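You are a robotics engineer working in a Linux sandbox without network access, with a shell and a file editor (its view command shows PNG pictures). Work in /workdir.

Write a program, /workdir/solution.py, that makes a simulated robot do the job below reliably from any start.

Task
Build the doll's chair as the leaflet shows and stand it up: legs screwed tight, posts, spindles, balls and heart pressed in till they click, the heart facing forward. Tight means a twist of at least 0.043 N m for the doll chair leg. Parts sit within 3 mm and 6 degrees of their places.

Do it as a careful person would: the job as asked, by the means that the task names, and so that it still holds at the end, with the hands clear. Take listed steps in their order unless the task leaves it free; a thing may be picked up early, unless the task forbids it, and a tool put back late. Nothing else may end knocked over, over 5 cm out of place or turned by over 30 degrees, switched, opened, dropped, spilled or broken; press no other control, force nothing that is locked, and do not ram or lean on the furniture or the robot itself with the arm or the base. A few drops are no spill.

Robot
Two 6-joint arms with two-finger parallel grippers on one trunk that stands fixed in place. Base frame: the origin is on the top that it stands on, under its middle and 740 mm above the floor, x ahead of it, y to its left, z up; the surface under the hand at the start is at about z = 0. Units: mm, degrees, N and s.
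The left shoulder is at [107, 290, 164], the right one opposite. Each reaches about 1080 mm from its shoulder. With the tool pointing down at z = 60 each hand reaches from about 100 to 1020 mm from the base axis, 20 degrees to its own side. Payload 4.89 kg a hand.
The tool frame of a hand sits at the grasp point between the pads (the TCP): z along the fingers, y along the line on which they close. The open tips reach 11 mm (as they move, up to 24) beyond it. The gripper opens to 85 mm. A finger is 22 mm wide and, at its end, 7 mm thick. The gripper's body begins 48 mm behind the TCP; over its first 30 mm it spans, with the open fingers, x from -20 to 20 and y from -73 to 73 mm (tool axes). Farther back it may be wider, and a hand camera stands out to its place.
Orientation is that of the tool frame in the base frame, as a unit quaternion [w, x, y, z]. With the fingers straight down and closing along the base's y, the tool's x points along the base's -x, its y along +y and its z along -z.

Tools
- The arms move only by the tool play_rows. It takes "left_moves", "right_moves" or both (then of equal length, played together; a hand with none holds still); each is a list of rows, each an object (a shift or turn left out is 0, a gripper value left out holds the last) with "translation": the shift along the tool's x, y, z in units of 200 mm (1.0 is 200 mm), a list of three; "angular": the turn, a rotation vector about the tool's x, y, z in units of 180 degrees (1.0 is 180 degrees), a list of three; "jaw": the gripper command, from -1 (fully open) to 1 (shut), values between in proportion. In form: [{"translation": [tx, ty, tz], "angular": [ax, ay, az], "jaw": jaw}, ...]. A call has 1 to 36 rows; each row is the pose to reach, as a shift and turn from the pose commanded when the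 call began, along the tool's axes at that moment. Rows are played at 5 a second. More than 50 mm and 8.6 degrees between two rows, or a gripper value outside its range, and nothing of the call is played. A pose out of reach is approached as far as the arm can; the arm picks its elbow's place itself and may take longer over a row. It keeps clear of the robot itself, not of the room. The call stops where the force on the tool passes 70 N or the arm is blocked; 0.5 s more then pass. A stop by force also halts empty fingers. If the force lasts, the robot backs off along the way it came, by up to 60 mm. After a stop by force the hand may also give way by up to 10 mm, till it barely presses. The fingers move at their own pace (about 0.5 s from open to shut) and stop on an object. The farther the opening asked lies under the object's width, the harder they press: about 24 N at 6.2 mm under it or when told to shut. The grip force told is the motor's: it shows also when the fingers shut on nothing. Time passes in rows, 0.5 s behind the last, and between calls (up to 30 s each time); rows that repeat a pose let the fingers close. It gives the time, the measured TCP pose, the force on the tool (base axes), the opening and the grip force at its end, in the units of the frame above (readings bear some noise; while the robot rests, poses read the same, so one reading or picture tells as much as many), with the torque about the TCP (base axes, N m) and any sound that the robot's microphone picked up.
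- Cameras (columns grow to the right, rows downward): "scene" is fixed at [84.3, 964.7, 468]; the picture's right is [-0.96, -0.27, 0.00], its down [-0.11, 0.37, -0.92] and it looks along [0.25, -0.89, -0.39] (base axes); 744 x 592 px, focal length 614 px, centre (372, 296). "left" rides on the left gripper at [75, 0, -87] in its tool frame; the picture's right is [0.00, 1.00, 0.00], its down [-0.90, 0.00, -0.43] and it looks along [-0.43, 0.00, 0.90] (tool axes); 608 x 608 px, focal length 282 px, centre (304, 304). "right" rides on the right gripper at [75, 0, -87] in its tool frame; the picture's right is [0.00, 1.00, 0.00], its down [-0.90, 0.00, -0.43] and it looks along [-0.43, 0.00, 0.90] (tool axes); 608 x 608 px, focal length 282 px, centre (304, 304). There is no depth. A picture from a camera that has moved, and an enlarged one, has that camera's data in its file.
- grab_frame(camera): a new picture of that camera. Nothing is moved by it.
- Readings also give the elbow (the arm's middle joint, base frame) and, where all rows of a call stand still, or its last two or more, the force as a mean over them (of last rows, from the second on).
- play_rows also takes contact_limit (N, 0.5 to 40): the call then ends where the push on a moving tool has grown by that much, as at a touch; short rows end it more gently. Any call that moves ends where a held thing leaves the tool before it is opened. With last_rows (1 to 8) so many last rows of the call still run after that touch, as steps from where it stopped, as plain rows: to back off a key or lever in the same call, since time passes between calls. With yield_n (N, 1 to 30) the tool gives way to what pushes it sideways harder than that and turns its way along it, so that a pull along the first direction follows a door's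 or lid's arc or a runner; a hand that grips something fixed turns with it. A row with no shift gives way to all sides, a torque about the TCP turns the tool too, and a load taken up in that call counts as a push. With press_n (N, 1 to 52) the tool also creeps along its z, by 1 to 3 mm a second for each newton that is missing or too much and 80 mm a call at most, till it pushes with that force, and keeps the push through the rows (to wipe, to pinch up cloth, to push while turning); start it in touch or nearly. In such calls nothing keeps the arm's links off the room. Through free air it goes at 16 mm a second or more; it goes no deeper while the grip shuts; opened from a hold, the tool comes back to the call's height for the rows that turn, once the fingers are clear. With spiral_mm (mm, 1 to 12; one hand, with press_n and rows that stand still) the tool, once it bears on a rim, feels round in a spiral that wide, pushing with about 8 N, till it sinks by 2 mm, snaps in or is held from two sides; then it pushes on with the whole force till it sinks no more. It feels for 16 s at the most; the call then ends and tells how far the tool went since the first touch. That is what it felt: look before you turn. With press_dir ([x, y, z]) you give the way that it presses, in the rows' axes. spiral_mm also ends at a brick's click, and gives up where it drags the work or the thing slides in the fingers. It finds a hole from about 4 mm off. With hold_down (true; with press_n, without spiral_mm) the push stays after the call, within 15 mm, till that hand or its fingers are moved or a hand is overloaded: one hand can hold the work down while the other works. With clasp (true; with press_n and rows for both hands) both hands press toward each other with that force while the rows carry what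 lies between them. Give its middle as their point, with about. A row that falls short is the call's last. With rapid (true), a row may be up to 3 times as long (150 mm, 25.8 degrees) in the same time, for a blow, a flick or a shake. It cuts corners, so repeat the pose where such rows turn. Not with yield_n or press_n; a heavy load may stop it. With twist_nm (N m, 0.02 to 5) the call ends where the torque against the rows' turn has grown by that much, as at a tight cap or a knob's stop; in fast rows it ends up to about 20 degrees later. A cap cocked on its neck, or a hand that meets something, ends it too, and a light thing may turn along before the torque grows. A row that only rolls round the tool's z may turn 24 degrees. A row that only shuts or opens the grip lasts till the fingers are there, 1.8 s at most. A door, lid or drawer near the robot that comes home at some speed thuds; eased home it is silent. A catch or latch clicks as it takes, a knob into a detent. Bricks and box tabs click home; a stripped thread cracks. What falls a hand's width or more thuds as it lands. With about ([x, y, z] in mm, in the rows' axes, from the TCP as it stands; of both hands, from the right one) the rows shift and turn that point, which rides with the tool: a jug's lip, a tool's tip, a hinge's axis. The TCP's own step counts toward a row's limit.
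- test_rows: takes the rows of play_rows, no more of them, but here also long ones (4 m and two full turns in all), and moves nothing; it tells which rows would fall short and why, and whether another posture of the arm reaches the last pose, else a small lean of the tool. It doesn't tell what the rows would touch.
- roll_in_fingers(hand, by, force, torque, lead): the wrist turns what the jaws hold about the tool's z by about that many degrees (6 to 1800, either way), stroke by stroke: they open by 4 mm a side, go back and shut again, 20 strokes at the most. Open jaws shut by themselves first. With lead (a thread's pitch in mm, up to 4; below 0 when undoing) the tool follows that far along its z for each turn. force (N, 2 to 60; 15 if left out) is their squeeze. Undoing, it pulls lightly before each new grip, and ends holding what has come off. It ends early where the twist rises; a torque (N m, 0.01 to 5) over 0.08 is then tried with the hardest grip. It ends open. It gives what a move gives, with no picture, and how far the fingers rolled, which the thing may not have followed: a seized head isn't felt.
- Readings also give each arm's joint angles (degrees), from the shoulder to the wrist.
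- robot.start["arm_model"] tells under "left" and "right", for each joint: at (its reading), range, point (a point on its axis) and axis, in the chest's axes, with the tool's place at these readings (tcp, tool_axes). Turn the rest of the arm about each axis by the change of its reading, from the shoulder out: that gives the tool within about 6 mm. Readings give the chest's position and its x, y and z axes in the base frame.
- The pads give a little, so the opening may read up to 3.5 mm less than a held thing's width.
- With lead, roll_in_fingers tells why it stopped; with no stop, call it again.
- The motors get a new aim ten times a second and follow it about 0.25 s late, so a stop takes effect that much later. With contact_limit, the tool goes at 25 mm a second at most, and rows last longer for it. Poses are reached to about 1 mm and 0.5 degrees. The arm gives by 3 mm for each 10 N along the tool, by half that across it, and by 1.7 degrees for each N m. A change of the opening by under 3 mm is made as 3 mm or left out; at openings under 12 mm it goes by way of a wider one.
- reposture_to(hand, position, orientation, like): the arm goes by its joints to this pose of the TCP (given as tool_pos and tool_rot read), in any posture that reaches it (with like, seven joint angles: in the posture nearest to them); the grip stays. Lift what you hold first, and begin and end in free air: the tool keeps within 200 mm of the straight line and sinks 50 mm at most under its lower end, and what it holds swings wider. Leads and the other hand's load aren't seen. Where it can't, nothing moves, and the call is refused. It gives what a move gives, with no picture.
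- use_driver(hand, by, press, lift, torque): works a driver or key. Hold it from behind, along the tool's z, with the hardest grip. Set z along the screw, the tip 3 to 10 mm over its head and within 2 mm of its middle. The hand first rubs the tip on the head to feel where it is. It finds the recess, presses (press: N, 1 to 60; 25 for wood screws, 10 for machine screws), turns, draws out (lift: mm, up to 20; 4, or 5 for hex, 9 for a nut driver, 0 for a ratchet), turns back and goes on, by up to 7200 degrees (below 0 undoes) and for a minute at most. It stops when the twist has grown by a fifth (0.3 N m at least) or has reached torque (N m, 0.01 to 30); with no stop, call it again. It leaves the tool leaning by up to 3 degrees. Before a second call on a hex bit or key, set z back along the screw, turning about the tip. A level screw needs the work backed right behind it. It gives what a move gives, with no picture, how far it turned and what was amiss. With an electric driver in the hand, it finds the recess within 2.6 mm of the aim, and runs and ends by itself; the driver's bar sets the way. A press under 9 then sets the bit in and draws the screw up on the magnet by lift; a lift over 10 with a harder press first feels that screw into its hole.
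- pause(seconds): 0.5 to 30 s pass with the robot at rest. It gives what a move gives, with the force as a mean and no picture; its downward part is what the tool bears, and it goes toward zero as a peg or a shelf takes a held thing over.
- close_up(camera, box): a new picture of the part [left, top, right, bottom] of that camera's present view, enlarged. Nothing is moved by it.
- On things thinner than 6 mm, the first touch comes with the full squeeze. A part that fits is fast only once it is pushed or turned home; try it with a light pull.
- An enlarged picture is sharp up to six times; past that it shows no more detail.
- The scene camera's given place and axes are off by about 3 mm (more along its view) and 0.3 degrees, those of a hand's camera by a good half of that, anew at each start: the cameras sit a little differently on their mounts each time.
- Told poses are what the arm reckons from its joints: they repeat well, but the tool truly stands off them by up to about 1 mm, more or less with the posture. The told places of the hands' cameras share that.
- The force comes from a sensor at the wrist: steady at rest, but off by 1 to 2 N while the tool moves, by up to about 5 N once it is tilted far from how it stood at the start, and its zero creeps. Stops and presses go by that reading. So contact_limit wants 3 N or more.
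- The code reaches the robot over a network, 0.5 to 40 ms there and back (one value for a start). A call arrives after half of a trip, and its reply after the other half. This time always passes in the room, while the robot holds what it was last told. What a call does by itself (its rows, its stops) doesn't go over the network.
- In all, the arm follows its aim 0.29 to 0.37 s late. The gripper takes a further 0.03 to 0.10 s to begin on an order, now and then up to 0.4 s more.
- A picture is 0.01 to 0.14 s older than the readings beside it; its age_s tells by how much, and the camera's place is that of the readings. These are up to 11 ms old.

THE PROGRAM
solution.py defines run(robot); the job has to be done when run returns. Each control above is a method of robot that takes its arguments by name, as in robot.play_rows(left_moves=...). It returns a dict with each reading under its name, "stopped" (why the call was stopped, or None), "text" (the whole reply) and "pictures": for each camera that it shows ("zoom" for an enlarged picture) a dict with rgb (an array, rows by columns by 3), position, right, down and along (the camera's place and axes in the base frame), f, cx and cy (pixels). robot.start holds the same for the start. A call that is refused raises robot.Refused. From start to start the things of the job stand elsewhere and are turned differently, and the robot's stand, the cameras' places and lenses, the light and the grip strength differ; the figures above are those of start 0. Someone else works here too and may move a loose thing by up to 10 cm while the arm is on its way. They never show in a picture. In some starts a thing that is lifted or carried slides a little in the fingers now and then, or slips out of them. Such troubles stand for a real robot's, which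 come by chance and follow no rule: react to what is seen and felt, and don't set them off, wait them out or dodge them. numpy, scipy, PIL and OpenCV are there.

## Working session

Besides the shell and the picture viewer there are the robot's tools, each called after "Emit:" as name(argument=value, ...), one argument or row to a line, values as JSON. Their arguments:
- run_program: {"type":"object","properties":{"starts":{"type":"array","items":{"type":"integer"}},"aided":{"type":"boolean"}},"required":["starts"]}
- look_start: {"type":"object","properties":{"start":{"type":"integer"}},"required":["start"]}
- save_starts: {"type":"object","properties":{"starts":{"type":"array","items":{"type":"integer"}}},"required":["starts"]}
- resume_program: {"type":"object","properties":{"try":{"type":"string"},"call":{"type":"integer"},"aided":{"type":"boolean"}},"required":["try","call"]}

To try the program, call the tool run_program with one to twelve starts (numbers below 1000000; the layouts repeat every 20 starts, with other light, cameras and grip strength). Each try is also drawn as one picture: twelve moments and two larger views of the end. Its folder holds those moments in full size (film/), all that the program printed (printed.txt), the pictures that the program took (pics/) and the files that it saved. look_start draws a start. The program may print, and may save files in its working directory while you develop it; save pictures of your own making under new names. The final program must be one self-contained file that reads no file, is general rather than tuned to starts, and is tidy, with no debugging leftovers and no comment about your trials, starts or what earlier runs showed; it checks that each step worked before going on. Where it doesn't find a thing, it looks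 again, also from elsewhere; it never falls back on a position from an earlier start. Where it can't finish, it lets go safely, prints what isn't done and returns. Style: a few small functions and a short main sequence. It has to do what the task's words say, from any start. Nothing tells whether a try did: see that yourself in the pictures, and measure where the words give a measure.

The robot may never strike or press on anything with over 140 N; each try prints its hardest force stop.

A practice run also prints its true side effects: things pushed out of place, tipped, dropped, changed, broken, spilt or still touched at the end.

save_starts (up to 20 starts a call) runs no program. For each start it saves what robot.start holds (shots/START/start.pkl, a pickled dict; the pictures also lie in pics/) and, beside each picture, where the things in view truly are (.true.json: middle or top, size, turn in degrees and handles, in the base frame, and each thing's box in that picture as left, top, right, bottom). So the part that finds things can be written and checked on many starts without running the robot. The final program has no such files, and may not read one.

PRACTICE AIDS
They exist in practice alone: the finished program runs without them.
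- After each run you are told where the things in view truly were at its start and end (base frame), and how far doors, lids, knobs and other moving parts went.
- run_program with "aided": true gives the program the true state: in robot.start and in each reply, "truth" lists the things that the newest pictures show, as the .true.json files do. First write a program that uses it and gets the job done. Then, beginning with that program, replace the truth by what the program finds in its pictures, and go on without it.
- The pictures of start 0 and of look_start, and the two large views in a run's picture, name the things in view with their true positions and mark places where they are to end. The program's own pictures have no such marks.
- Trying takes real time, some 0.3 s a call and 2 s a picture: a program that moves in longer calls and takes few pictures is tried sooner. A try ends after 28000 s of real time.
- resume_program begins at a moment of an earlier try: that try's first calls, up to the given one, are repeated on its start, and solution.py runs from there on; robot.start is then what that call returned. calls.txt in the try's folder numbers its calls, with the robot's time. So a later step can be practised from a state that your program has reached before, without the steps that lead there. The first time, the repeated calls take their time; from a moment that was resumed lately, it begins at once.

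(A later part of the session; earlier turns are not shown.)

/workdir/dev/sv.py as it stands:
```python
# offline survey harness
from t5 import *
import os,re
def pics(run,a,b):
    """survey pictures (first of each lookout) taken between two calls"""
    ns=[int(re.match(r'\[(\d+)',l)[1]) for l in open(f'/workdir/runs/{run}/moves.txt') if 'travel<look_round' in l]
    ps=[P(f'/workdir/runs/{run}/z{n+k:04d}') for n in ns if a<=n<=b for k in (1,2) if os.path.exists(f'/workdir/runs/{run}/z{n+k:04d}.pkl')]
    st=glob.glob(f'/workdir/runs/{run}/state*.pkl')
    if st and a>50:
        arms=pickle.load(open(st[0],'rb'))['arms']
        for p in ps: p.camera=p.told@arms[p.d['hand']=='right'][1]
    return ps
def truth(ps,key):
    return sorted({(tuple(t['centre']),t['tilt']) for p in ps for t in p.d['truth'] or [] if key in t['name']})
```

Emit:
run_program(
  starts=[211,214,216,213,217,218],
  aided=true,
)

```text
start 211: the program ran to its end; ended at 1787 s after 807 calls; force stops 0; side effects: none; picture: runs/047_start211/film.png
truly, at the start (base frame, mm): doll chair seat middle [361.0, 58.0, 9.0], turned 93.0 degrees; chair top rail middle [434.0, -155.0, 14.0], turned 86.0 degrees; doll chair leg middle [326.0, 347.0, 65.0], turned -104.0 degrees; doll chair leg middle [312.0, 289.0, 65.0], turned -104.0 degrees; doll chair leg middle [384.0, 333.0, 65.0], turned -104.0 degrees; doll chair leg middle [370.0, 275.0, 65.0], turned -104.0 degrees; chair back post middle [289.0, -131.0, 81.0], turned 67.0 degrees; chair back post middle [253.0, -214.0, 81.0], turned 67.0 degrees; chair spindle middle [271.0, -173.0, 79.0], turned 67.0 degrees; chair spindle middle [252.0, -91.0, 79.0], turned 67.0 degrees; chair spindle middle [234.0, -132.0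, 79.0], turned 67.0 degrees; chair spindle middle [216.0, -174.0, 79.0], turned 67.0 degrees; chair spindle middle [198.0, -215.0, 79.0], turned 67.0 degrees; chair ball finial middle [413.0, 169.0, 13.0], turned 68.0 degrees; chair ball finial middle [199.0, 168.0, 13.0], turned -30.0 degrees; wooden heart middle [508.0, 229.0, 19.0], turned 158.0 degrees
truly, at the end (base frame, mm): doll chair seat middle [365.0, 110.0, 77.0], turned 165.0 degrees; chair top rail middle [434.0, -155.0, 14.0], turned 86.0 degrees; doll chair leg middle [298.0, 97.0, 123.0], turned 67.0 degrees; doll chair leg middle [314.0, 93.0, 14.0], turned 67.0 degrees; doll chair leg middle [318.0, 172.0, 123.0], turned 72.0 degrees; doll chair leg middle [334.0, 168.0, 14.0], turned 67.0 degrees; chair back post middle [289.0, -131.0, 81.0], turned 67.0 degrees; chair back post middle [253.0, -214.0, 81.0], turned 67.0 degrees; chair spindle middle [271.0, -173.0, 79.0], turned 67.0 degrees; chair spindle middle [252.0, -91.0, 79.0], turned 67.0 degrees; chair spindle middle [234.0, -132.0, 79.0], turned 67.0 degrees; chair spindle middle [216.0, -174.0, 79.0], turned 67.0 degrees; chair spindle middle [198.0, -215.0, 79.0], turned 67.0 degrees; chair ball finial middle [488.0, 161.0, 8.0], turned 79.0 degrees; chair ball finial middle [199.0, 168.0, 13.0], turned -30.0 degrees; wooden heart middle [508.0, 229.0, 19.0], turned 158.0 degrees
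Trouble: the seat slipped out of the fingers.
Trouble: no seat is to be seen.
Trouble: no seat is to be seen.
Trouble: no seat is to be seen.
Trouble: no seat is to be seen.
Trouble: no seat is to be seen.
Trouble: no seat is to be seen.
Stopped: 7 tries in a row failed. Not done: post, post, spindle, spindle, spindle, spindle, spindle, top rail, ball, ball, heart, standing the chair up.

start 214: the program ran to its end; ended at 1222 s after 641 calls; force stops 0; side effects: none; picture: runs/047_start214/film.png
truly, at the start (base frame, mm): doll chair seat middle [374.0, 21.0, 9.0], turned 92.0 degrees; chair top rail middle [491.0, -32.0, 14.0], turned -83.0 degrees; doll chair leg middle [285.0, 271.0, 65.0], turned -60.0 degrees; doll chair leg middle [315.0, 219.0, 65.0], turned -60.0 degrees; doll chair leg middle [337.0, 301.0, 65.0], turned -60.0 degrees; doll chair leg middle [367.0, 249.0, 65.0], turned -60.0 degrees; chair back post middle [400.0, -195.0, 81.0], turned 122.0 degrees; chair back post middle [448.0, -271.0, 81.0], turned 122.0 degrees; chair spindle middle [424.0, -233.0, 79.0], turned 122.0 degrees; chair spindle middle [345.0, -203.0, 79.0], turned 122.0 degrees; chair spindle middle [369.0, -241.0, 79.0], turned 122.0 degrees; chair spindle middle [393.0, -279.0, 79.0], turned 122.0 degrees; chair spindle middle [417.0, -317.0, 79.0], turned 122.0 degrees; chair ball finial middle [260.0, 120.0, 13.0], turned 105.0 degrees; chair ball finial middle [476.0, 136.0, 13.0], turned 48.0 degrees; wooden heart middle [431.0, 364.0, 19.0], turned 68.0 degrees
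truly, at the end (base frame, mm): doll chair seat middle [345.0, -12.0, 109.0], turned 69.0 degrees; chair top rail middle [294.0, 8.0, 252.0], turned -111.0 degrees; doll chair leg middle [298.0, -52.0, 55.0], turned -97.0 degrees; doll chair leg middle [337.0, 50.0, 55.0], turned -156.0 degrees; doll chair leg middle [370.0, -81.0, 55.0], turned -96.0 degrees; doll chair leg middle [410.0, 22.0, 55.0], turned -115.0 degrees; chair back post middle [317.0, 67.0, 179.0], turned 68.0 degrees; chair back post middle [271.0, -51.0, 179.0], turned -112.0 degrees; chair spindle middle [279.0, -31.0, 177.0], turned 157.0 degrees; chair spindle middle [287.0, -12.0, 177.0], turned 97.0 degrees; chair spindle middle [309.0, 47.0, 177.0], turned 158.0 degrees; chair spindle middle [302.0, 28.0, 177.0], turned -143.0 degrees; chair spindle middle [294.0, 8.0, 177.0], turned -160.0 degrees; chair ball finial middle [271.0, -51.0, 271.0], turned 84.0 degrees; chair ball finial middle [316.0, 67.0, 271.0], turned -4.0 degrees; wooden heart middle [294.0, 8.0, 277.0], turned 67.0 degrees
The chair is built.

start 216: the program ran to its end; ended at 1235 s after 631 calls; force stops 0; side effects: none; picture: runs/047_start216/film.png
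truly, at the start (base frame, mm): doll chair seat middle [381.0, 20.0, 9.0], turned 76.0 degrees; chair top rail middle [437.0, -127.0, 14.0], turned -177.0 degrees; doll chair leg middle [240.0, 291.0, 65.0], turned -70.0 degrees; doll chair leg middle [261.0, 235.0, 65.0], turned -70.0 degrees; doll chair leg middle [297.0, 312.0, 65.0], turned -70.0 degrees; doll chair leg middle [317.0, 255.0, 65.0], turned -70.0 degrees; chair back post middle [229.0, -80.0, 81.0], turned 85.0 degrees; chair back post middle [221.0, -170.0, 81.0], turned 85.0 degrees; chair spindle middle [225.0, -125.0, 79.0], turned 85.0 degrees; chair spindle middle [181.0, -54.0, 79.0], turned 85.0 degrees; chair spindle middle [177.0, -99.0, 79.0], turned 85.0 degrees; chair spindle middle [173.0, -143.0, 79.0], turned 85.0 degrees; chair spindle middle [169.0, -188.0, 79.0], turned 85.0 degrees; chair ball finial middle [503.0, 129.0, 13.0], turned -130.0 degrees; chair ball finial middle [533.0, 310.0, 13.0], turned -79.0 degrees; wooden heart middle [323.0, 143.0, 19.0], turned 104.0 degrees
truly, at the end (base frame, mm): doll chair seat middle [343.0, 16.0, 109.0], turned 82.0 degrees; chair top rail middle [289.0, 25.0, 252.0], turned -98.0 degrees; doll chair leg middle [383.0, -45.0, 55.0], turned -115.0 degrees; chair back post middle [280.0, -38.0, 179.0], turned 82.0 degrees; chair back post middle [298.0, 87.0, 179.0], turned 115.0 degrees; chair spindle middle [292.0, 45.0, 177.0], turned 97.0 degrees; chair spindle middle [295.0, 66.0, 177.0], turned 83.0 degrees; chair spindle middle [289.0, 24.0, 177.0], turned 66.0 degrees; chair spindle middle [286.0, 4.0, 177.0], turned 97.0 degrees; chair spindle middle [283.0, -17.0, 177.0], turned 97.0 degrees; chair ball finial middle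 [280.0, -37.0, 271.0], turned -169.0 degrees; chair ball finial middle [298.0, 87.0, 271.0], turned -42.0 degrees; wooden heart middle [289.0, 25.0, 278.0], turned 82.0 degrees
The chair is built.

start 213: the program ran to its end; ended at 523 s after 247 calls; force stops 0; side effects: ch leg is still touched; picture: runs/047_start213/film.png
truly, at the start (base frame, mm): doll chair seat middle [399.0, 289.0, 9.0], turned 88.0 degrees; chair top rail middle [198.0, 209.0, 14.0], turned -154.0 degrees; doll chair leg middle [193.0, 489.0, 65.0], turned -68.0 degrees; doll chair leg middle [215.0, 434.0, 65.0], turned -68.0 degrees; doll chair leg middle [248.0, 512.0, 65.0], turned -68.0 degrees; doll chair leg middle [271.0, 457.0, 65.0], turned -68.0 degrees; chair back post middle [373.0, 52.0, 81.0], turned 94.0 degrees; chair back post middle [379.0, -38.0, 81.0], turned 94.0 degrees; chair spindle middle [376.0, 7.0, 79.0], turned 94.0 degrees; chair spindle middle [322.0, 71.0, 79.0], turned 94.0 degrees; chair spindle middle [325.0, 26.0, 79.0], turned 94.0 degrees; chair spindle middle [328.0, -19.0, 79.0], turned 94.0 degrees; chair spindle middle [331.0, -64.0, 79.0], turned 94.0 degrees; chair ball finial middle [277.0, 594.0, 13.0], turned 175.0 degrees; chair ball finial middle [359.0, 617.0, 13.0], turned -144.0 degrees; wooden heart middle [496.0, 612.0, 19.0], turned 131.0 degrees
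truly, at the end (base frame, mm): doll chair seat middle [400.0, 288.0, 9.0], turned 88.0 degrees; chair top rail middle [198.0, 209.0, 14.0], turned -154.0 degrees; doll chair leg middle [193.0, 490.0, 90.0], turned -68.0 degrees; doll chair leg middle [350.0, 235.0, 63.0], turned -75.0 degrees; doll chair leg middle [432.0, 342.0, 63.0], turned -152.0 degrees; doll chair leg middle [428.0, 232.0, 63.0], turned -107.0 degrees; chair spindle middle [322.0, 71.0, 79.0], turned 94.0 degrees; chair spindle middle [325.0, 26.0, 79.0], turned 94.0 degrees; chair spindle middle [328.0, -19.0, 79.0], turned 94.0 degrees; chair spindle middle [331.0, -64.0, 79.0], turned 94.0 degrees; chair ball finial middle [277.0, 594.0, 13.0], turned 175.0 degrees; chair ball finial middle [359.0, 617.0, 13.0], turned -144.0 degrees; wooden heart middle [496.0, 612.0, 19.0], turned 131.0 degrees; leg holder middle [232.0, 473.0, 10.0], turned -68.0 degrees; knob holder middle [455.0, 472.0, 10.0], turned -90.0 degrees
Trouble: the right hand cannot bring the leg to its place.
Trouble: no hand can look at the table.
Trouble: the right arm has no free way to [194. 489. 154.].
Trouble: no hand can look at the table.
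Trouble: the right arm has no free way to [194. 489. 154.].
Trouble: no hand can look at the table.
Trouble: the right arm has no free way to [194. 489. 154.].
Stopped: 7 tries in a row failed. Not done: leg, post, post, spindle, spindle, spindle, spindle, spindle, top rail, ball, ball, heart, standing the chair up.

start 217: the program ran to its end; ended at 2140 s after 853 calls; force stops 0; side effects: none; picture: runs/047_start217/film.png
truly, at the start (base frame, mm): doll chair seat middle [359.0, 68.0, 9.0], turned 92.0 degrees; chair top rail middle [167.0, 38.0, 14.0], turned -155.0 degrees; doll chair leg middle [163.0, 279.0, 65.0], turned -77.0 degrees; doll chair leg middle [176.0, 221.0, 65.0], turned -77.0 degrees; doll chair leg middle [222.0, 293.0, 65.0], turned -77.0 degrees; doll chair leg middle [235.0, 234.0, 65.0], turned -77.0 degrees; chair back post middle [399.0, -113.0, 81.0], turned 114.0 degrees; chair back post middle [436.0, -195.0, 81.0], turned 114.0 degrees; chair spindle middle [417.0, -154.0, 79.0], turned 114.0 degrees; chair spindle middle [344.0, -113.0, 79.0], turned 114.0 degrees; chair spindle middle [363.0, -154.0, 79.0], turned 114.0 degrees; chair spindle middle [381.0, -195.0, 79.0], turned 114.0 degrees; chair spindle middle [399.0, -236.0, 79.0], turned 114.0 degrees; chair ball finial middle [202.0, 369.0, 13.0], turned -97.0 degrees; chair ball finial middle [470.0, -7.0, 13.0], turned -52.0 degrees; wooden heart middle [369.0, 176.0, 19.0], turned -157.0 degrees
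truly, at the end (base frame, mm): doll chair seat middle [344.0, 37.0, 109.0], turned 59.0 degrees; chair top rail middle [167.0, 38.0, 14.0], turned -155.0 degrees; doll chair leg middle [346.0, 100.0, 55.0], turned -120.0 degrees; doll chair leg middle [357.0, -34.0, 55.0], turned -105.0 degrees; doll chair leg middle [290.0, 5.0, 55.0], turned -105.0 degrees; chair back post middle [264.0, 11.0, 179.0], turned 60.0 degrees; chair back post middle [328.0, 120.0, 179.0], turned 61.0 degrees; chair spindle middle [471.0, -85.0, 13.0], turned 145.0 degrees; chair spindle middle [286.0, 47.0, 177.0], turned 63.0 degrees; chair spindle middle [296.0, 65.0, 177.0], turned 75.0 degrees; chair spindle middle [307.0, 83.0, 177.0], turned 149.0 degrees; chair spindle middle [275.0, 29.0, 177.0], turned -92.0 degrees; chair ball finial middle [202.0, 369.0, 13.0], turned -97.0 degrees; chair ball finial middle [470.0, -7.0, 13.0], turned -52.0 degrees; wooden heart middle [369.0, 176.0, 19.0], turned -157.0 degrees
Trouble: the spindle slipped out of the fingers.
Trouble: no hand can get at a spindle.
Trouble: no hand can get at a spindle.
Trouble: no hand can get at a spindle.
Trouble: no hand can get at a spindle.
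Trouble: no hand can get at a spindle.
Trouble: no hand can get at a spindle.
Trouble: no hand can get at a spindle.
Stopped: 7 tries in a row failed. Not done: spindle, top rail, ball, ball, heart.

start 218: the program ran to its end; ended at 1209 s after 628 calls; force stops 0; side effects: none; picture: runs/047_start218/film.png
truly, at the start (base frame, mm): doll chair seat middle [352.0, 82.0, 9.0], turned 87.0 degrees; chair top rail middle [183.0, 50.0, 14.0], turned 79.0 degrees; doll chair leg middle [173.0, 259.0, 65.0], turned -86.0 degrees; doll chair leg middle [229.0, 323.0, 65.0], turned -86.0 degrees; doll chair leg middle [233.0, 263.0, 65.0], turned -86.0 degrees; chair back post middle [266.0, -145.0, 81.0], turned 65.0 degrees; chair back post middle [227.0, -227.0, 81.0], turned 65.0 degrees; chair spindle middle [246.0, -186.0, 79.0], turned 65.0 degrees; chair spindle middle [230.0, -104.0, 79.0], turned 65.0 degrees; chair spindle middle [211.0, -145.0, 79.0], turned 65.0 degrees; chair spindle middle [192.0, -185.0, 79.0], turned 65.0 degrees; chair spindle middle [173.0, -226.0, 79.0], turned 65.0 degrees; chair ball finial middle [498.0, 174.0, 13.0], turned -97.0 degrees; chair ball finial middle [480.0, -21.0, 13.0], turned -60.0 degrees; wooden heart middle [288.0, 206.0, 19.0], turned 62.0 degrees; craft stick bundle middle [665.0, 348.0, 57.0], turned 90.0 degrees
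truly, at the end (base frame, mm): doll chair seat middle [347.0, 65.0, 109.0], turned 80.0 degrees; chair top rail middle [293.0, 75.0, 252.0], turned 80.0 degrees; doll chair leg middle [327.0, 124.0, 55.0], turned -86.0 degrees; chair back post middle [282.0, 12.0, 179.0], turned 80.0 degrees; chair back post middle [304.0, 136.0, 179.0], turned 81.0 degrees; chair spindle middle [293.0, 74.0, 177.0], turned 96.0 degrees; chair spindle middle [296.0, 95.0, 177.0], turned 80.0 degrees; chair spindle middle [289.0, 53.0, 177.0], turned 65.0 degrees; chair spindle middle [286.0, 33.0, 177.0], turned 95.0 degrees; chair spindle middle [300.0, 115.0, 177.0], turned -24.0 degrees; chair ball finial middle [303.0, 137.0, 271.0], turned -137.0 degrees; chair ball finial middle [282.0, 13.0, 271.0], turned -41.0 degrees; wooden heart middle [293.0, 75.0, 277.0], turned 81.0 degrees
The chair is built.
```

```bash
cd /workdir; dev/sh 047_start211 160 30; grep -n "slipped\|left the\|leaves" runs/047_start211/calls.txt | head; ls runs/047_start211/*.pkl | grep state
```

```text
[28|31] survey 115s 187 seat [359 56]; leg [351 311]; leg [373 275]; leg [315 289]; leg [328 347]; leg [387 334]; spin [ 251 -163]; spin [ 274 -173]; spin [ 237
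[37|88] misfit 0.14 0.05
[37|88] calibrated right [0.07, -2.39, 1.19] [0.12, 0.03, -0.01]
[46|118] misfit 0.29 0.12
[46|118] calibrated left [-0.22, 0.23, 1.61] [-0.12, 0.11, 0.13]
[108|233] D1 [117|249] sight load l leg s=0.48 d=[-0.8 -0.1 -0. ] at [328. 6.7 153. ] err=[-0.8 -1.2 3. ] tilt=180
[167|340] D2 [227|452] D3 [286|559] D4 [323|640] survey 184s 292 seat [362 59]; leg [348 311]; spin [ 247 -163]; spin [ 270 -173]; spin [ 233 -132]; spin [ 215 -174]; post [ 287 -131]; post [ 252 -21
[323|640] stand 6s [345. 40. 109.] 80 1.0
[338|688] ['roll', 'stand_up'] ['stopped in row 16 (left hand): the held thing left the tool; the commanded pose is now the measured one']
[338|692] !! Trouble: the seat slipped out of the fingers.
[416|849] !! Trouble: no seat is to be seen.
[494|1030] !! Trouble: no seat is to be seen.
[572|1215] !! Trouble: no seat is to be seen.
[650|1398] !! Trouble: no seat is to be seen.
[728|1573] !! Trouble: no seat is to be seen.
[806|1751] !! Trouble: no seat is to be seen.
[806|1751] !! Stopped: 7 tries in a row failed. Not done: post, post, spindle, spindle, spindle, spindle, spindle, top rail, ball, ball, heart, standing the cha

runs/047_start211/state0108.pkl
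runs/047_start211/state0167.pkl
runs/047_start211/state0227.pkl
runs/047_start211/state0286.pkl
```

View /workdir/runs/047_start211/film.png

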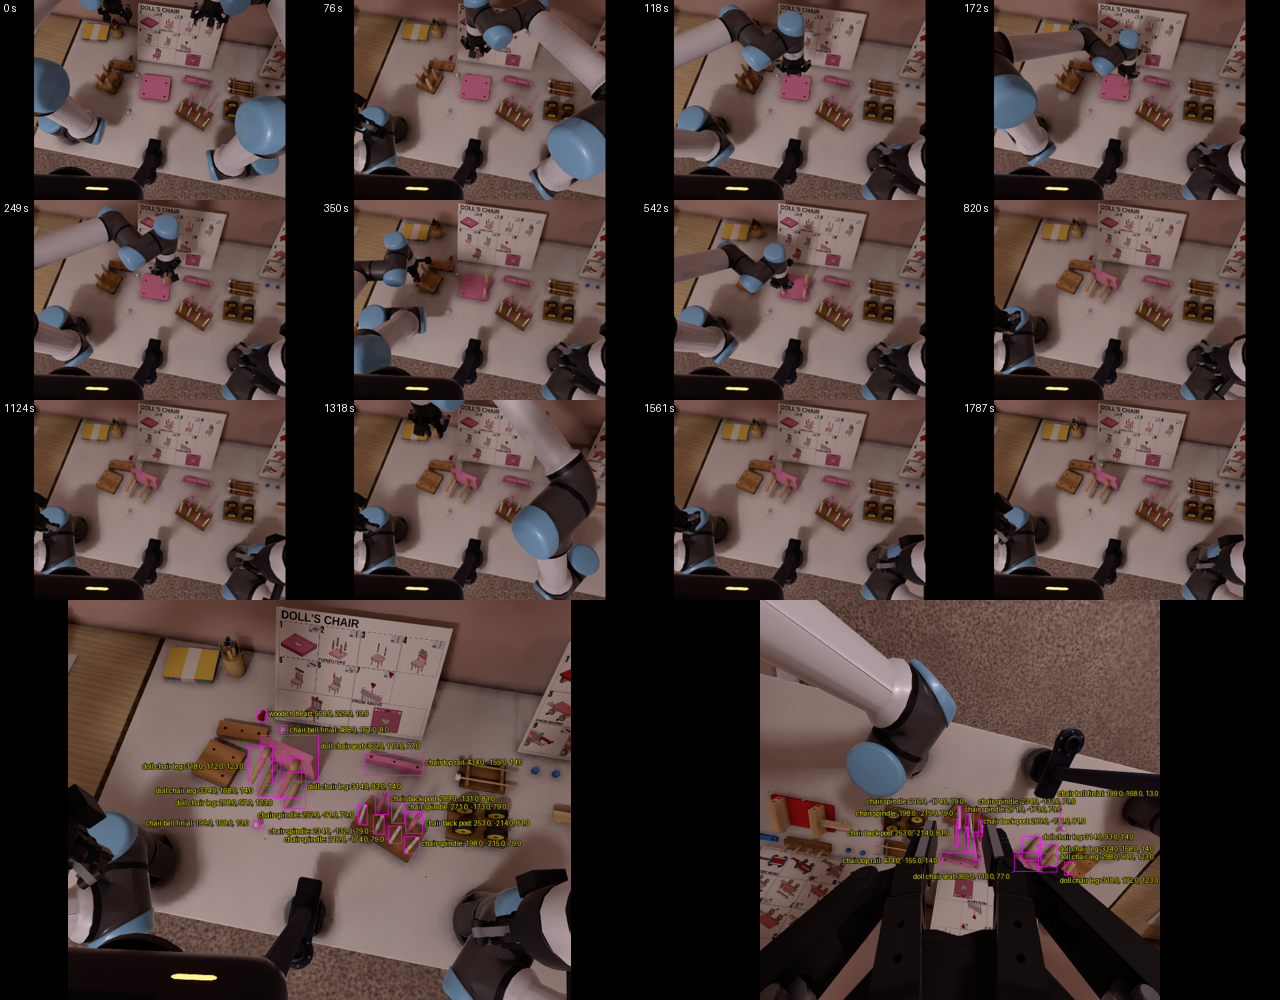

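```bash
cd /workdir; dev/mv 047_start211 328 339; echo; dev/sh 047_start214 200 12; grep -n "roll" runs/047_start214/moves.txt | tail -2; cat runs/047_start211/printed.txt | tail -5; ls runs/047_start211 | grep -v "^[zo][0-9]"
```

```text
[328|664.5] r ease<lift_by_leg {6} p=[394.7,4.3,102.1] q6=7.9 F=[-0.5,0.4,0.1] T=[-0.07,-0.07,0.01] w=33.2 g=0.0 
[329|665.5] r grasp<lift_by_leg p=[394.6,4.4,102.3] q6=7.9 F=[-0.4,0.8,0.7] T=[-0.03,-0.01,0.0] w=16.3 g=35.0 
[330|667.5] r lift_by_leg<stand_up p=[394.5,3.3,132.6] q6=7.8 F=[-0.2,0.1,-3.9] T=[-0.17,-0.12,-0.01] w=16.3 g=34.3 held err=[-1.1 0.6 2.2] dyaw=-0.1 tilt=178
[331|670.5] r travel<stand_up p=[365.1,-20.2,301.4] q6=18.3 F=[-0.1,0.1,-2.5] T=[-0.19,-0.08,-0.02] w=16.3 g=34.9 held err=[-0.9 1.5 2.3] dyaw=0.1 tilt=178
[332|675.8] l travel<hand_over p=[367.9,155.9,209.9] q6=89.3 F=[1.6,0.0,2.4] T=[0.44,0.01,-0.23] w=60.4 g=0.0 
[333|679.2] l ease<hand_over {6} p=[356.6,101.1,209.3] q6=89.0 F=[1.9,0.8,2.5] T=[0.46,0.02,-0.25] w=60.4 g=0.1 
[334|680.5] l grasp<hand_over p=[356.1,101.2,209.2] q6=89.3 F=[1.9,3.5,2.5] T=[0.51,-0.03,-0.14] w=18.1 g=35.0 
[335|682.3] r release<let_go p=[365.2,-21.0,303.6] q6=17.9 F=[-0.3,-0.1,-0.3] T=[-0.01,-0.04,-0.01] w=31.9 g=0.1 
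[336|683.6] r let_go<hand_over p=[365.5,-20.2,356.3] q6=18.2 F=[0.1,0.0,-0.8] T=[-0.01,0.01,-0.01] w=31.9 g=0.1 
[337|687.9] r travel<fold p=[-11.8,-258.9,490.1] q6=57.1 F=[0.1,0.4,-0.6] T=[-0.07,0.02,-0.01] w=31.9 g=0.1 
[338|691.5] l roll<stand_up p=[356.2,100.7,209.5] q6=-28.0 F=[1.7,0.3,2.5] T=[0.47,0.01,-0.24] w=0.0 g=25.6 STOP held err=[-19.2 -70.4 132.7] dyaw=-84.7 tilt=82
[339|698.2] l travel<fold p=[-13.0,256.9,489.7] q6=12.3 F=[0.2,-0.9,-0.5] T=[0.11,0.02,0.0] w=0.0 g=26.0 

[28|30] survey 111s 220 seat [376 20]; leg [330 260]; leg [319 219]; leg [371 249]; leg [289 271]; leg [341 301]; spin [ 407 -246]; spin [ 350 -202]; spin [ 374 -240]; post [ 405 -194]; spin [ 398 -27
[37|88] misfit 0.25 0.12
[37|88] calibrated right [-0.53, -3.27, -2.17] [0.11, 0.07, -0.16]
[46|118] misfit 0.24 0.12
[46|118] calibrated left [1.38, -0.37, -1.3] [0.05, -0.17, 0.02]
[108|236] D1 [170|348] D2 [239|470] D3 [248|484] sight load l leg s=0.31 d=[ 7.2 0.8 -0.1] at [321.8 57.7 154.8] err=[-3.4 -6.7 19.8] tilt=180
[254|492] sight load l leg s=0.43 d=[-6.7 -0.7 0. ] at [328.5 70.1 28.2] err=[1. 2.5 0.2] tilt=176
[305|590] D4 [342|670] survey 182s 238 seat [378 19]; leg [324 259]; spin [ 402 -245]; spin [ 344 -203]; spin [ 369 -241]; post [ 398 -194]; spin [ 394 -278]; spin [ 423 -232]; spin [ 419 -316]; post [ 448 -269]; 
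[342|670] stand 6s [345. -10. 109.] 70 1.0
[361|730] D4 [388|780] D5 [412|823] D6 [436|865] D7 [460|905] D8 [484|949] D9 [508|993] D10 [533|1037] D11 [557|1086] D12 [584|1132] D13 [609|1172] D14 [634|1214] D15 [637|1216] sight check_chair l top rail s=0.70 d=[-0.1 0.1 0. ] at [293.5 7.7 238. ] err=[-0.5 -0.3 0. ] dyaw=-0.3 tilt=0
[638|1216] sight check_chair l ball s=0.45 d=[0.7 0.2 0. ] at [270.9 -50.2 258. ] err=[-0.1 0.8 0. ] tilt=0
[639|1216] sight check_chair l ball s=0.64 d=[0. 0.1 0. ] at [316.5 66.4 258. ] err=[ 0.5 -0.6 0. ] tilt=0

256:[302|586.3] l roll<screw {'press_n': 12} p=[331.9, 76.9, 111.9] q6=-53.7 F=[-1.9, 0.8, 10.6] T=[0.06, 0.17, 0.13] w=16.0 g=31.4  held err=[ 0.2  0.1 -0.5] dyaw=0.0 tilt=180
287:[357|722.8] l roll<stand_up  p=[366.9, 47.5, 209.6] q6=-91.1 F=[-1.4, -0.6, -1.0] T=[0.14, 0.0, 0.12] w=18.1 g=32.0  held err=[ 1.8 -0.8 -0.2] dyaw=0.1 tilt=1
Trouble: no seat is to be seen.
Trouble: no seat is to be seen.
Trouble: no seat is to be seen.
Trouble: no seat is to be seen.
Stopped: 7 tries in a row failed. Not done: post, post, spindle, spindle, spindle, spindle, spindle, top rail, ball, ball, heart, standing the chair up.
calls.txt
film
film.png
log.txt
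moves.txt
pics
printed.txt
solution.py
state0108.pkl
state0167.pkl
state0227.pkl
state0286.pkl
survey28.pkl
survey323.pkl
```

```bash
cd /workdir; grep -h "roll<stand_up" runs/*/moves.txt /dev/null | sed 's/.*w=/w=/' | sort | uniq -c | head -50; grep -l "slipped" runs/*/log.txt | while read f; do echo $f $(grep -h "slipped" $f | head -2 | tr '\n' ' '); done | cut -c1-170
```

```text
      1 w=-0.0 tilt=1
      1 w=-0.1 tilt=1
      1 w=-0.2 tilt=1
      1 w=-0.6 tilt=0
      2 w=-0.7 tilt=1
      2 w=-0.8 tilt=1
      2 w=-1.1 tilt=0
      1 w=-1.5 tilt=0
      1 w=-1.7 tilt=0
      2 w=-1.8 tilt=1
      1 w=-84.7 tilt=82
      2 w=0.1 tilt=1
      2 w=0.2 tilt=1
      1 w=0.3 tilt=1
      1 w=18.0 g=22.8 
runs/028_start52/log.txt [411|774] !! Trouble: the spindle slipped out of the fingers.
runs/042_start77/log.txt [99|1122] !! Trouble: the heart slipped out of the fingers.
runs/047_start211/log.txt [338|692] !! Trouble: the seat slipped out of the fingers.
runs/047_start217/log.txt [431|891] !! Trouble: the spindle slipped out of the fingers.
```

```bash
cd /workdir; grep -H "roll<stand_up" runs/*/moves.txt | sed 's/moves.txt.* w=/ w=/' | cut -c1-110; cat dev/footer.py | cut -c1-220
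```

```text
runs/017_start6/ w=18.0 g=22.8 
runs/019_start6/ w=18.0 g=22.7  held err=[1.  2.7 0.6] dyaw=-0.7 tilt=1
runs/022_start0/ w=17.9 g=24.1  held err=[1.  1.  0.1] dyaw=-1.5 tilt=0
runs/022_start13/ w=17.9 g=31.0  held err=[-0.7  0.2 -0.2] dyaw=-0.7 tilt=1
runs/022_start7/ w=18.0 g=26.0 head pan, tilt: [-0.3, 65.4] held err=[ 1.  -0.   0.3] dyaw=-1.1 tilt=0
runs/025_start3/ w=17.8 g=41.7  held err=[-0.1 -0.2 -0.1] dyaw=-1.1 tilt=0
runs/025_start5/ w=18.0 g=33.3  held err=[-1.   1.4 -0. ] dyaw=-1.7 tilt=0
runs/026_start33/ w=18.0 g=29.3  held err=[-1.   0.3  0.1] dyaw=0.2 tilt=1
runs/026_start38/ w=18.0 g=36.4  held err=[-0.4 -0.5  0.6] dyaw=0.3 tilt=1
runs/026_start52/ w=18.0 g=33.9  held err=[ 1.   2.6 -0.4] dyaw=-0.2 tilt=1
runs/027_start30/ w=17.9 g=43.1  held err=[ 1.1 -0.4  0.1] dyaw=-0.8 tilt=1
runs/028_start24/ w=17.9 g=22.5  held err=[ 1.4  1.7 -0.1] dyaw=-0.8 tilt=1
runs/028_start30/ w=17.9 g=43.1  held err=[ 0.1  1.6 -0.1] dyaw=-0.0 tilt=1
runs/028_start52/ w=18.0 g=32.9  held err=[ 1.  -1.6  0.3] dyaw=-1.8 tilt=1
runs/028_start77/ w=18.0 g=34.6  held err=[0.4 1.1 0.6] dyaw=-0.1 tilt=1
runs/046_start77/ w=18.0 g=34.9  held err=[1.7 1.9 0.6] dyaw=0.2 tilt=1
runs/047_start211/ w=0.0 g=25.6 stopped in row 16 (left hand): the held thing left the tool; the commanded pos
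runs/047_start214/ w=18.1 g=32.0  held err=[ 1.8 -0.8 -0.2] dyaw=0.1 tilt=1
runs/047_start216/ w=18.0 g=38.7  held err=[ 3.  -0.5  1. ] dyaw=-1.8 tilt=1
runs/047_start217/ w=18.0 g=42.7  held err=[0.6 2.9 0.2] dyaw=0.1 tilt=1
runs/047_start218/ w=18.0 g=27.4  held err=[ 0.4  1.2 -0.3] dyaw=-0.6 tilt=0

# ======== dev logging
np.set_printoptions(precision=1,suppress=True,linewidth=200)
import time,pickle,sys,os
_D={'n':0,'truth':None,'shop':None,'t0':time.time(),'pic':0}
def _log(*a): print(f"[{_D['n']}|{_D['shop'].state['clock'] if _D['shop'] else 0:.0f}]",*a,file=open("log.txt","a"))
class _Robot:
    def __init__(s,r): s.r=r; s.start=r.start; s.Refused=r.Refused
    def __getattr__(s,name):
        def f(**k):
            r=getattr(s.r,name)(**k); _D['n']+=1
            if r.get('truth') is not None: _D['truth']=r['truth']
            if name=='close_up':
                z=r['pictures']['zoom']; pickle.dump({**{a:b for a,b in z.items() if a!='rgb'},'truth':r.get('truth'),'hand':k['camera']},open(f"z{_D['n']:04d}.pkl",'wb'))
                cv2.imwrite(f"z{_D['n']:04d}.png",z['rgb'][:,:,::-1])
            if name in('play_rows','reposture_to'):
                h='left' if 'left_moves' in k or k.get('hand')=='left' else 'right'
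                extra=[l for l in r['text'].split('\n') if l and not l.startswith(('left_','right_','chest','clock','left joints','right joints'))]
                fr=sys._getframe(1); names=[]
                while fr and len(names)<6: names.append(fr.f_code.co_name); fr=fr.f_back
                names=[n for n in names if n not in('call','play','g','move','shift')][:2]
                _D['f'].write(f"[{_D['n']}|{r['clock']}] {h[0]} {'<'.join(names)} { {a:b for a,b in k.items() if 'moves' not in a and a!='press_dir'} or ''} p={r[h+'_tool_pos']} q6={r[h+'_joint angles'][6]} F={r[h+'_ft_f
                if 'heard' in r['text'] or 'left the' in r['text']: _log('   ',names,[e for e in extra if 'heard' in e or 'left the' in e])
            return r
        return f
def _near(kind,frame):
    T=[t for t in _D['truth'] or [] if kind.name.split()[-1] in t['name'] and ('holder' in t['name'])==('holder' in kind.name)]
    if not T: return ''
    top={'leg':110,'post':142,'spindle':138,'top rail':28,'ball':26,'heart':38,'seat':0}.get(kind.name,20)
    c=apply(frame,top/2*Z); t=min(T,key=lambda t:norm(t['centre']-c))
    return f"err={c-t['centre']} dyaw={0 if kind.round else wrap(heading(frame[:,0])-t['yaw'],180):.1f} tilt={t['tilt']}"
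def _wrap(name,after):
    f=globals()[name]
    def g(*a,**k):
        t=time.time(); r=f(*a,**k); after(r,time.time()-t,*a,**k); return r
    globals()[name]=g
def _refined(r,dt,picture,outlines,frame,reach,*a,**k):
    _D['fit']=(r[1],origin(inv(frame)@r[0]),rotvec(inv(frame)@r[0]),r[0])
    if sys._getframe(2).f_code.co_name not in('sight','find_seat'): return
    im=picture.rgb[:,:,::-1].copy()
    for o in outlines:
        for p in picture.project(picture.rim(apply(r[0],o),60)[0]): cv2.circle(im,tuple(np.rint(p).clip(-999,2000).astype(int).tolist()),1,(0,255,0),-1)
    cv2.imwrite(f"o{_D['n']:04d}.jpg",im); pickle.dump((picture.camera,outlines,frame,reach,r),open(f"o{_D['n']:04d}.pkl",'wb'))
_wrap('refine',_refined)
_sight=sight
def sight(arm,part,outlines,*a,**k):
    r=None; kind=part.kind
    try: r=_sight(arm,part,outlines,*a,**k); return r
    finally: _log(' sight',sys._getframe(1).f_code.co_name.replace('sight_waiting',sys._getframe(2).f_code.co_name).replace('sight_',''),arm.name[0],kind.name,'NONE' if r is None else '',f"s={_D['fit'][0]:.2f} d={_D['fit
def _inhand(r,h):
    a=getattr(_D['shop'],h)
    if not a.load or not r.get('truth'): return ''
    tool=pose(r[h+'_tool_pos'],Rotation.from_quat(np.roll(r[h+'_tool_rot'],-1)).as_matrix())
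    return 'held '+_near(a.load.kind,tool@a.hold)
def _surveyed(r,dt,shop,*a,**k):
    _log(f'survey {dt:.0f}s',len(shop.clutter),'; '.join(f"{p.kind.name[:4]} {origin(p.frame)[:2].round().astype(int)}" for p in shop.parts))
    pickle.dump((shop.clutter,[(p.kind.name,p.frame) for p in shop.parts]),open(f"survey{_D['n']}.pkl",'wb'))
_wrap('survey',_surveyed)
_wrap('calibrate',lambda r,dt,shop,arm:_log('calibrated',arm.name,np.round(origin(arm.correction),2).tolist(),np.round(rotvec(arm.correction),2).tolist()))
_wrap('least_squares',lambda r,dt,*a:_log('misfit',round(np.abs(r.fun[:-6]).max(),2),round(r.fun[:-6].std(),2)))
_wrap('choose_grip',lambda r,dt,*a,**k:_log(f'grip {dt:.0f}s',r[0].name,r[1].kind.name,origin(r[1].frame),f'lean {np.degrees(np.arccos(-r[3][2,2])):.0f}'))
_wrap('choose_stand',lambda r,dt,*a:_log(f'stand {dt:.0f}s',origin(r[0]),round(heading(r[0][:,0])),r[1][1,0]))
_wrap('choose_drag',lambda r,dt,*a:_log(f'drag {dt:.0f}s',r[0][0].name,origin(r[0][2]),r[0][2][:3,2],'grip',origin(r[0][3]),r[0][3][:3,2],'to',origin(r[1][-1]@inv(r[0][3])),'then',origin(r[2]),r[2][:3,2]))
_wrap('confirm',lambda r,dt,shop,p:p.frame[2,2]<.99 and _log(' lying',p.kind.name,origin(p.frame),np.round(p.frame[:3,2],2).tolist(),_near(p.kind,p.frame)))
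_feel=feel_in
def feel_in(arm,home,*a,**k):
    n=_D['n']; r=_feel(arm,home,*a,**k); _log(f" in after {(_D['n']-n)} calls, off",origin(inv(home)@arm.load.frame)); return r
def _save(r,dt,shop,*a,**k):
    _log('DONE',len(shop.seat.fitted),f"real {time.time()-_D['t0']:.0f}s")
    pickle.dump(dict(parts=[(p.kind.name,p.frame) for p in shop.parts],n=len(shop.seat.fitted),clutter=shop.clutter,earlier=[(p.n,p.camera) for p in shop.earlier],arms=[(a.aim,a.correction) for a in shop.arms]),open(f"st
_wrap('fit',_save); _wrap('stand_up',_save)
_zoom=Arm.zoom
def _z(s,box):
    p=_zoom(s,box); p.n=f"z{_D['n']:04d}"; return p
Arm.zoom=_z
def _pic(n,cam):
    n=os.path.join(os.path.dirname(RESUME),n); d=pickle.load(open(n+'.pkl','rb')); d['rgb']=cv2.imread(n+'.png')[:,:,::-1]
    p=Picture(d,np.eye(4)); p.camera=cam; p.n=n; return p
_Shop=Shop
def Shop(robot):
    s=_D['shop']=_Shop(robot); return s
_print=print
def print(*a,**k):
    _print(*a,**k)
    if not k: _log('!!',*a)
_run=run
RESUME=None
def run(robot):
    _D['f']=open('moves.txt','w')
    if RESUME:
        d=pickle.load(open(RESUME,'rb')); K={k.name:k for k in [*globals().values(),*HOLDERS] if isinstance(k,Kind)}
        def prepare(shop):
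            for n,f in d['parts']:
                if n=='seat': shop.seat.frame=f; shop.parts.append(shop.seat)
                else: shop.parts.append(Part(K[n],f))
            shop.holders={p.kind:origin(p.frame) for p in shop.parts if p.kind.slots}; shop.seat.fitted=PLAN[:d['n']]; shop.clutter=np.vstack([UNSEEN,d['clutter']]); shop.earlier=[_pic(*e) for e in d.get('earlier',[])]
            for a,(aim,c) in zip(shop.arms,d['arms']): a.aim,a.correction=aim if norm(rotvec(inv(aim)@a.tool))<1.5 else a.tool,c
        globals()['prepare']=prepare
        if d['n']>4 or dict(d['parts'])['seat'][2,2]>0:
            sv=survey; globals()['survey']=lambda shop,anywhere=False: anywhere and sv(shop,True)
    if os.path.exists('/workdir/dev/inject.py'): exec(open('/workdir/dev/inject.py').read(),globals())
    _run(_Robot(robot))
_wrap('fit_profile',lambda r,dt,p,k,f,steps:k.long and len(steps)<5000 and _log(f' profile {r[0]:.2f}'))
```

```bash
cd /workdir; dev/mv 047_start217 426 432;  dev/sh 047_start217 330 14 | tail -8; dev/mv 028_start52 408 412
```

```text
[427|883.2] r take<pick p=[419.1,-153.5,183.1] q6=-5.7 F=[0.2,0.8,0.3] T=[-0.1,0.02,0.03] w=22.4 g=0.1 
[428|886.7] r ease<take {6} p=[418.7,-153.7,127.9] q6=-5.7 F=[0.4,1.1,0.4] T=[-0.17,0.04,0.01] w=22.4 g=0.0 
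[429|887.7] r grasp<take p=[418.7,-153.7,127.9] q6=-5.7 F=[0.2,0.6,0.6] T=[-0.12,0.03,0.02] w=8.0 g=43.0 
[430|889.2] r lift<pick p=[418.7,-154.7,152.8] q6=-5.8 F=[0.5,0.8,-0.5] T=[-0.12,0.07,0.02] w=8.0 g=42.6 held err=[ 1.7 -0.1 -0.1] dyaw=0.0 tilt=0
[431|890.9] r travel<carry p=[386.8,-67.8,283.3] q6=-10.1 F=[0.7,0.6,0.2] T=[-0.09,0.1,0.01] w=0.0 g=34.4 STOP held err=[ 43.3 45.2 155.4] dyaw=0.0 tilt=0
[432|894.4] r travel<look_round p=[278.7,-160.7,427.7] q6=26.6 F=[0.7,0.7,-0.2] T=[-0.11,0.09,0.01] w=0.0 g=35.3 
[254|520] D3 [316|635] D4 [354|724] survey 152s 219 seat [363 63]; leg [196 259]; spin [ 396 -164]; spin [ 363 -153]; spin [ 345 -112]; spin [ 382 -194]; spin [ 418 -153]; post [ 400 -112]; post [ 437 -194]; spin [ 401 -235]; knob [456 273]; top [168 38]; ball [204 369]; ball [471 -7]; hear [369 176]
[354|724] stand 5s [345. 40. 109.] 60 1.0
[374|786] D4 [399|835] D5 [424|878] D6 [426|882] sight take r spindle s=0.29 d=[-0. -0.9 0. ] at [ 418.7 -154.1 10. ] err=[ 1.7 -0.1 0. ] tilt=0
[431|889] ['travel', 'carry'] ['stopped in row 6 (right hand): the held thing left the tool; the commanded pose is now the measured one']
[431|891] !! Trouble: the spindle slipped out of the fingers.
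[464|963] profile 0.33
[464|963] profile 0.57

[408|767.5] r take<pick {6} p=[377.2,-125.3,128.4] q6=51.3 F=[0.9,1.0,0.7] T=[-0.12,0.13,-0.02] w=22.4 g=0.2 
[409|768.6] r grasp<take p=[377.2,-125.3,128.4] q6=51.3 F=[0.9,0.9,0.9] T=[-0.09,0.14,-0.03] w=8.0 g=34.1 
[410|769.8] r pick<fit p=[376.7,-125.6,147.5] q6=51.3 F=[-0.1,0.9,-0.8] T=[-0.11,0.01,-0.03] w=8.0 g=33.8 held err=[-0.7 0.3 0.1] dyaw=0.0 tilt=0
[411|773.7] r travel<line_up p=[189.3,64.2,392.0] q6=8.9 F=[0.5,0.3,0.3] T=[-0.01,0.09,-0.04] w=0.0 g=24.4 heard: thud | STOP held err=[ 41.2 -5.4 165.6] dyaw=0.0 tilt=0
[412|777.4] r travel<look_round p=[280.0,-159.8,430.6] q6=27.0 F=[0.2,0.5,-0.1] T=[-0.03,0.06,-0.04] w=0.0 g=24.5 heard: thud 
```

View /workdir/runs/047_start217/film.png

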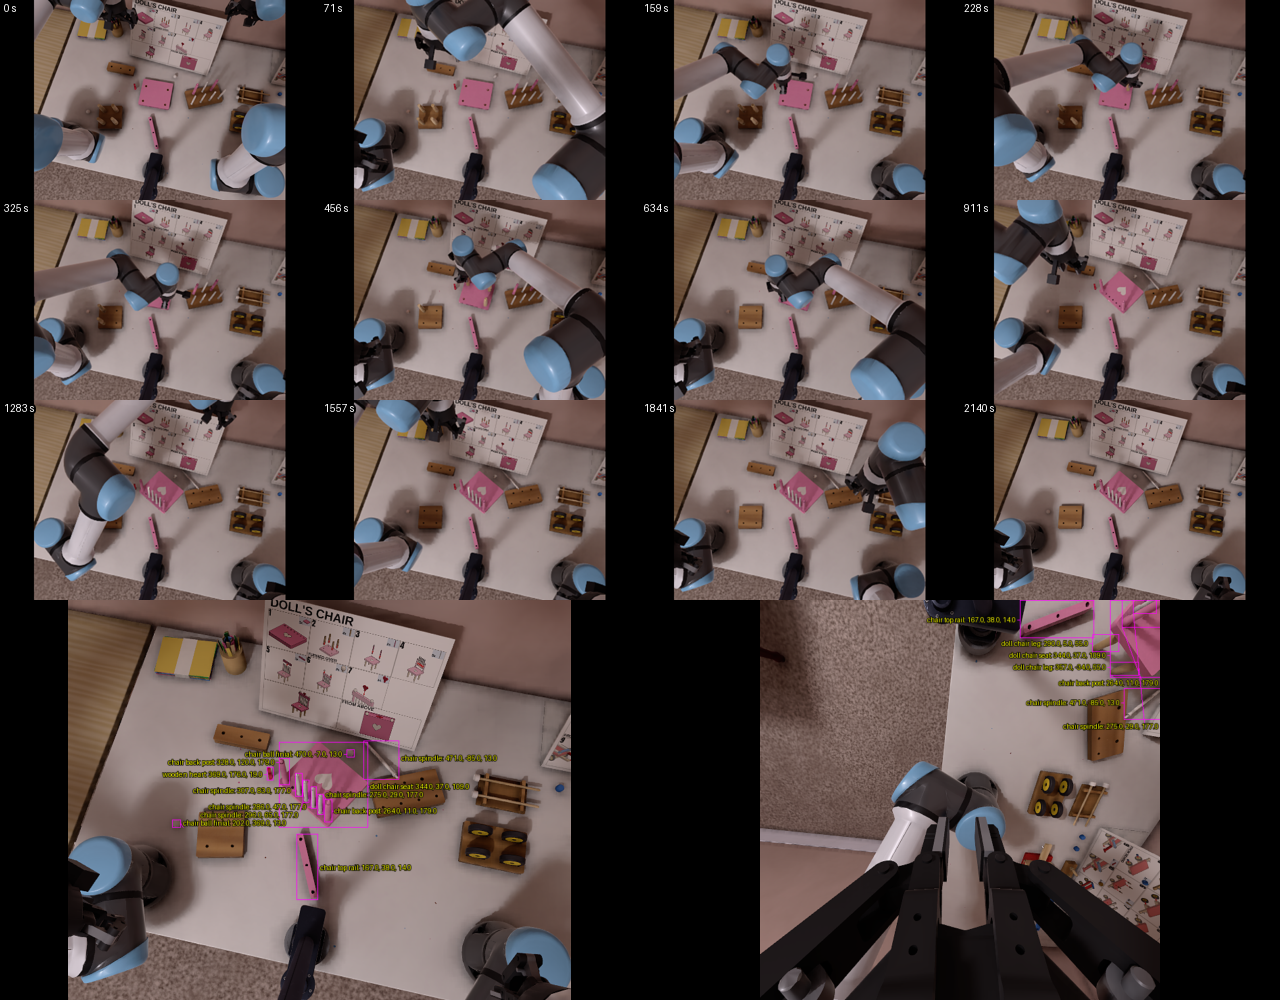

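```bash
cd /workdir; grep -n "lying\|survey\|profile\|drag" runs/047_start217/log.txt | cut -c1-260 | sed -n 3,16p; ls runs/047_start217/*.pkl | grep "state\|survey" | tr '\n' ' '; cat dev/t17.py | head -30; cat dev/lib.py
```

```text
79:[464|963]  profile 0.33
80:[464|963]  profile 0.57
81:[465|963]  profile 0.56
82:[465|963]  profile 0.29
83:[465|963]  lying spindle [ 423.7 -135.5   24.1] [0.68, 0.72, -0.13] err=[0.4 0.5 2. ] dyaw=0.0 tilt=99
91:[477|1014] survey 165s 290 seat [343  38]; leg  [196 259]; spin [ 396 -165]; spin [ 364 -155]; spin [ 345 -114]; spin [ 383 -196]; spin [ 402 -237]; knob [456 271]; spin [ 424 -136]; top  [169  38]; ball [204 369]; ball [472  -7]; hear [370 176]
129:[609|1294]  profile 0.33
130:[609|1294]  profile 0.64
131:[610|1294]  profile 0.57
132:[610|1294]  profile 0.31
133:[610|1294]  lying spindle [ 425.1 -134.2   35.1] [0.67, 0.72, -0.21] err=[0.  0.1 7.4] dyaw=0.0 tilt=99
141:[622|1347] survey 157s 336 seat [344  37]; leg  [196 259]; spin [ 396 -165]; knob [456 273]; spin [ 425 -134]; top  [169  38]; ball [204 369]; ball [472  -7]; hear [370 176]
143:[655|1451]  profile 0.36
144:[655|1451]  profile 0.58
runs/047_start217/state0133.pkl runs/047_start217/state0193.pkl runs/047_start217/state0254.pkl runs/047_start217/state0316.pkl runs/047_start217/state0374.pkl runs/047_start217/state0399.pkl runs/047_start217/state0424.pkl runs/047_start217/state0501.pkl runs/047_start217/state0525.pkl runs/047_start217/state0552.pkl runs/047_start217/state0576.pkl runs/047_start217/survey354.pkl runs/047_start217/survey477.pkl runs/047_start217/survey54.pkl runs/047_start217/survey622.pkl runs/047_start217/survey668.pkl runs/047_start217/survey714.pkl runs/047_start217/survey760.pkl runs/047_start217/survey806.pkl runs/047_start217/survey852.pkl from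 sv import *
def state(f,i=0):
    d=pickle.load(open('/workdir/runs/'+f,'rb')); shop=world(i); shop.parts=[]
    K={k.name:k for k in [SEAT,LEG,POST,SPINDLE,RAIL,BALL,HEART,*HOLDERS]}
    for n,f in d['parts']:
        if n=='seat': shop.seat.frame=f; shop.parts.append(shop.seat)
        else: shop.parts.append(Part(K[n],f))
    shop.seat.fitted=PLAN[:d['n']]; shop.clutter=d['clutter']
    for a,(aim,c) in zip(shop.arms,d['arms']): a.correction=c
    return shop
if __name__=='__main__':
    shop=state('030_start52/state0116.pkl'); t=time.time(); (arm,part,f,g),way=choose_drag(shop)
    print(time.time()-t,arm.name,origin(f),f[:3,2],origin(g),g[:3,2],way[-1]@inv(g))
import glob,sys,pickle,time
sys.path.insert(0,'/workdir/dev')
import u
exec(''.join(open(f).read() for f in sorted(glob.glob('/workdir/src/*.py'))))
np.set_printoptions(precision=2,suppress=True,linewidth=200)
def P(f): 
    d=u.load(f); p=Picture(d,np.eye(4)); p.d=d; return p
```

```bash
cd /workdir; dev/sh 047_start213 300 30 | tail -14; dev/mv 047_start213 238 247
```

```text
[37|88] calibrated right [-0.0, 0.73, 0.56] [-0.11, 0.19, 0.16]
[46|119] misfit 0.17 0.07
[46|119] calibrated left [-0.11, -0.68, -1.63] [0.02, 0.11, 0.09]
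[61|148] sight load l leg s=0.45 d=[-1.5 -0.1 0. ] at [416. 226.1 27.8] err=[ 1.2 -0.8 -0.2] tilt=178
[116|251] D1 [177|378] D2 [240|503] D3 [240|503] grip 1s right leg [196.2 484.6 10. ] lean 12
[247|523] !! Trouble: the right hand cannot bring the leg to its place.
[247|523] !! Trouble: no hand can look at the table.
[247|523] !! Trouble: the right arm has no free way to [194. 489. 154.].
[247|523] !! Trouble: no hand can look at the table.
[247|523] !! Trouble: the right arm has no free way to [194. 489. 154.].
[247|523] !! Trouble: no hand can look at the table.
[247|523] !! Trouble: the right arm has no free way to [194. 489. 154.].
[247|523] !! Stopped: 7 tries in a row failed. Not done: leg, post, post, spindle, spindle, spindle, spindle, spindle, top rail, ball, ball, heart, standing the chair up.

[238|500.6] l press<fit {1} p=[432.2,341.7,111.4] q6=64.7 F=[0.3,0.4,2.8] T=[-0.07,0.12,0.1] w=15.6 g=25.6 held err=[-0.5 0.6 -1.3] dyaw=0.0 tilt=180
[239|501.7] l release<let_go p=[432.2,341.6,111.0] q6=64.7 F=[1.0,0.6,-0.3] T=[-0.1,0.15,0.01] w=25.6 g=0.0 
[240|503.0] l let_go<fit p=[432.0,341.6,165.6] q6=64.7 F=[0.9,0.4,-0.2] T=[-0.07,0.15,-0.01] w=25.6 g=0.0 
[241|509.3] l travel<fold p=[-13.6,255.8,488.4] q6=106.6 F=[1.2,-0.1,-0.6] T=[0.01,0.17,0.01] w=25.6 g=0.1 
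[242|515.8] r travel<take p=[199.3,478.5,161.3] q6=-73.0 F=[-0.7,-0.4,-0.3] T=[0.07,-0.11,-0.05] w=30.4 g=0.0 
[244|517.0] r take<pick p=[202.6,481.1,158.3] q6=-73.2 F=[-0.6,-0.3,0.1] T=[0.05,-0.1,-0.03] w=30.4 g=0.1 
[245|520.5] r ease<take {6} p=[193.7,489.2,103.7] q6=-72.4 F=[0.0,-0.1,0.4] T=[0.03,0.0,0.0] w=30.4 g=0.0 
[246|521.6] r grasp<take p=[193.7,489.2,103.9] q6=-72.4 F=[-0.3,-0.4,1.0] T=[0.06,-0.03,-0.02] w=16.8 g=25.7 
[247|523.1] r lift<pick p=[193.8,489.3,128.4] q6=-72.4 F=[-0.4,0.2,-0.1] T=[-0.01,-0.05,-0.02] w=16.8 g=25.6 held err=[ 0.6 -1. -0.5] dyaw=0.0 tilt=179
```

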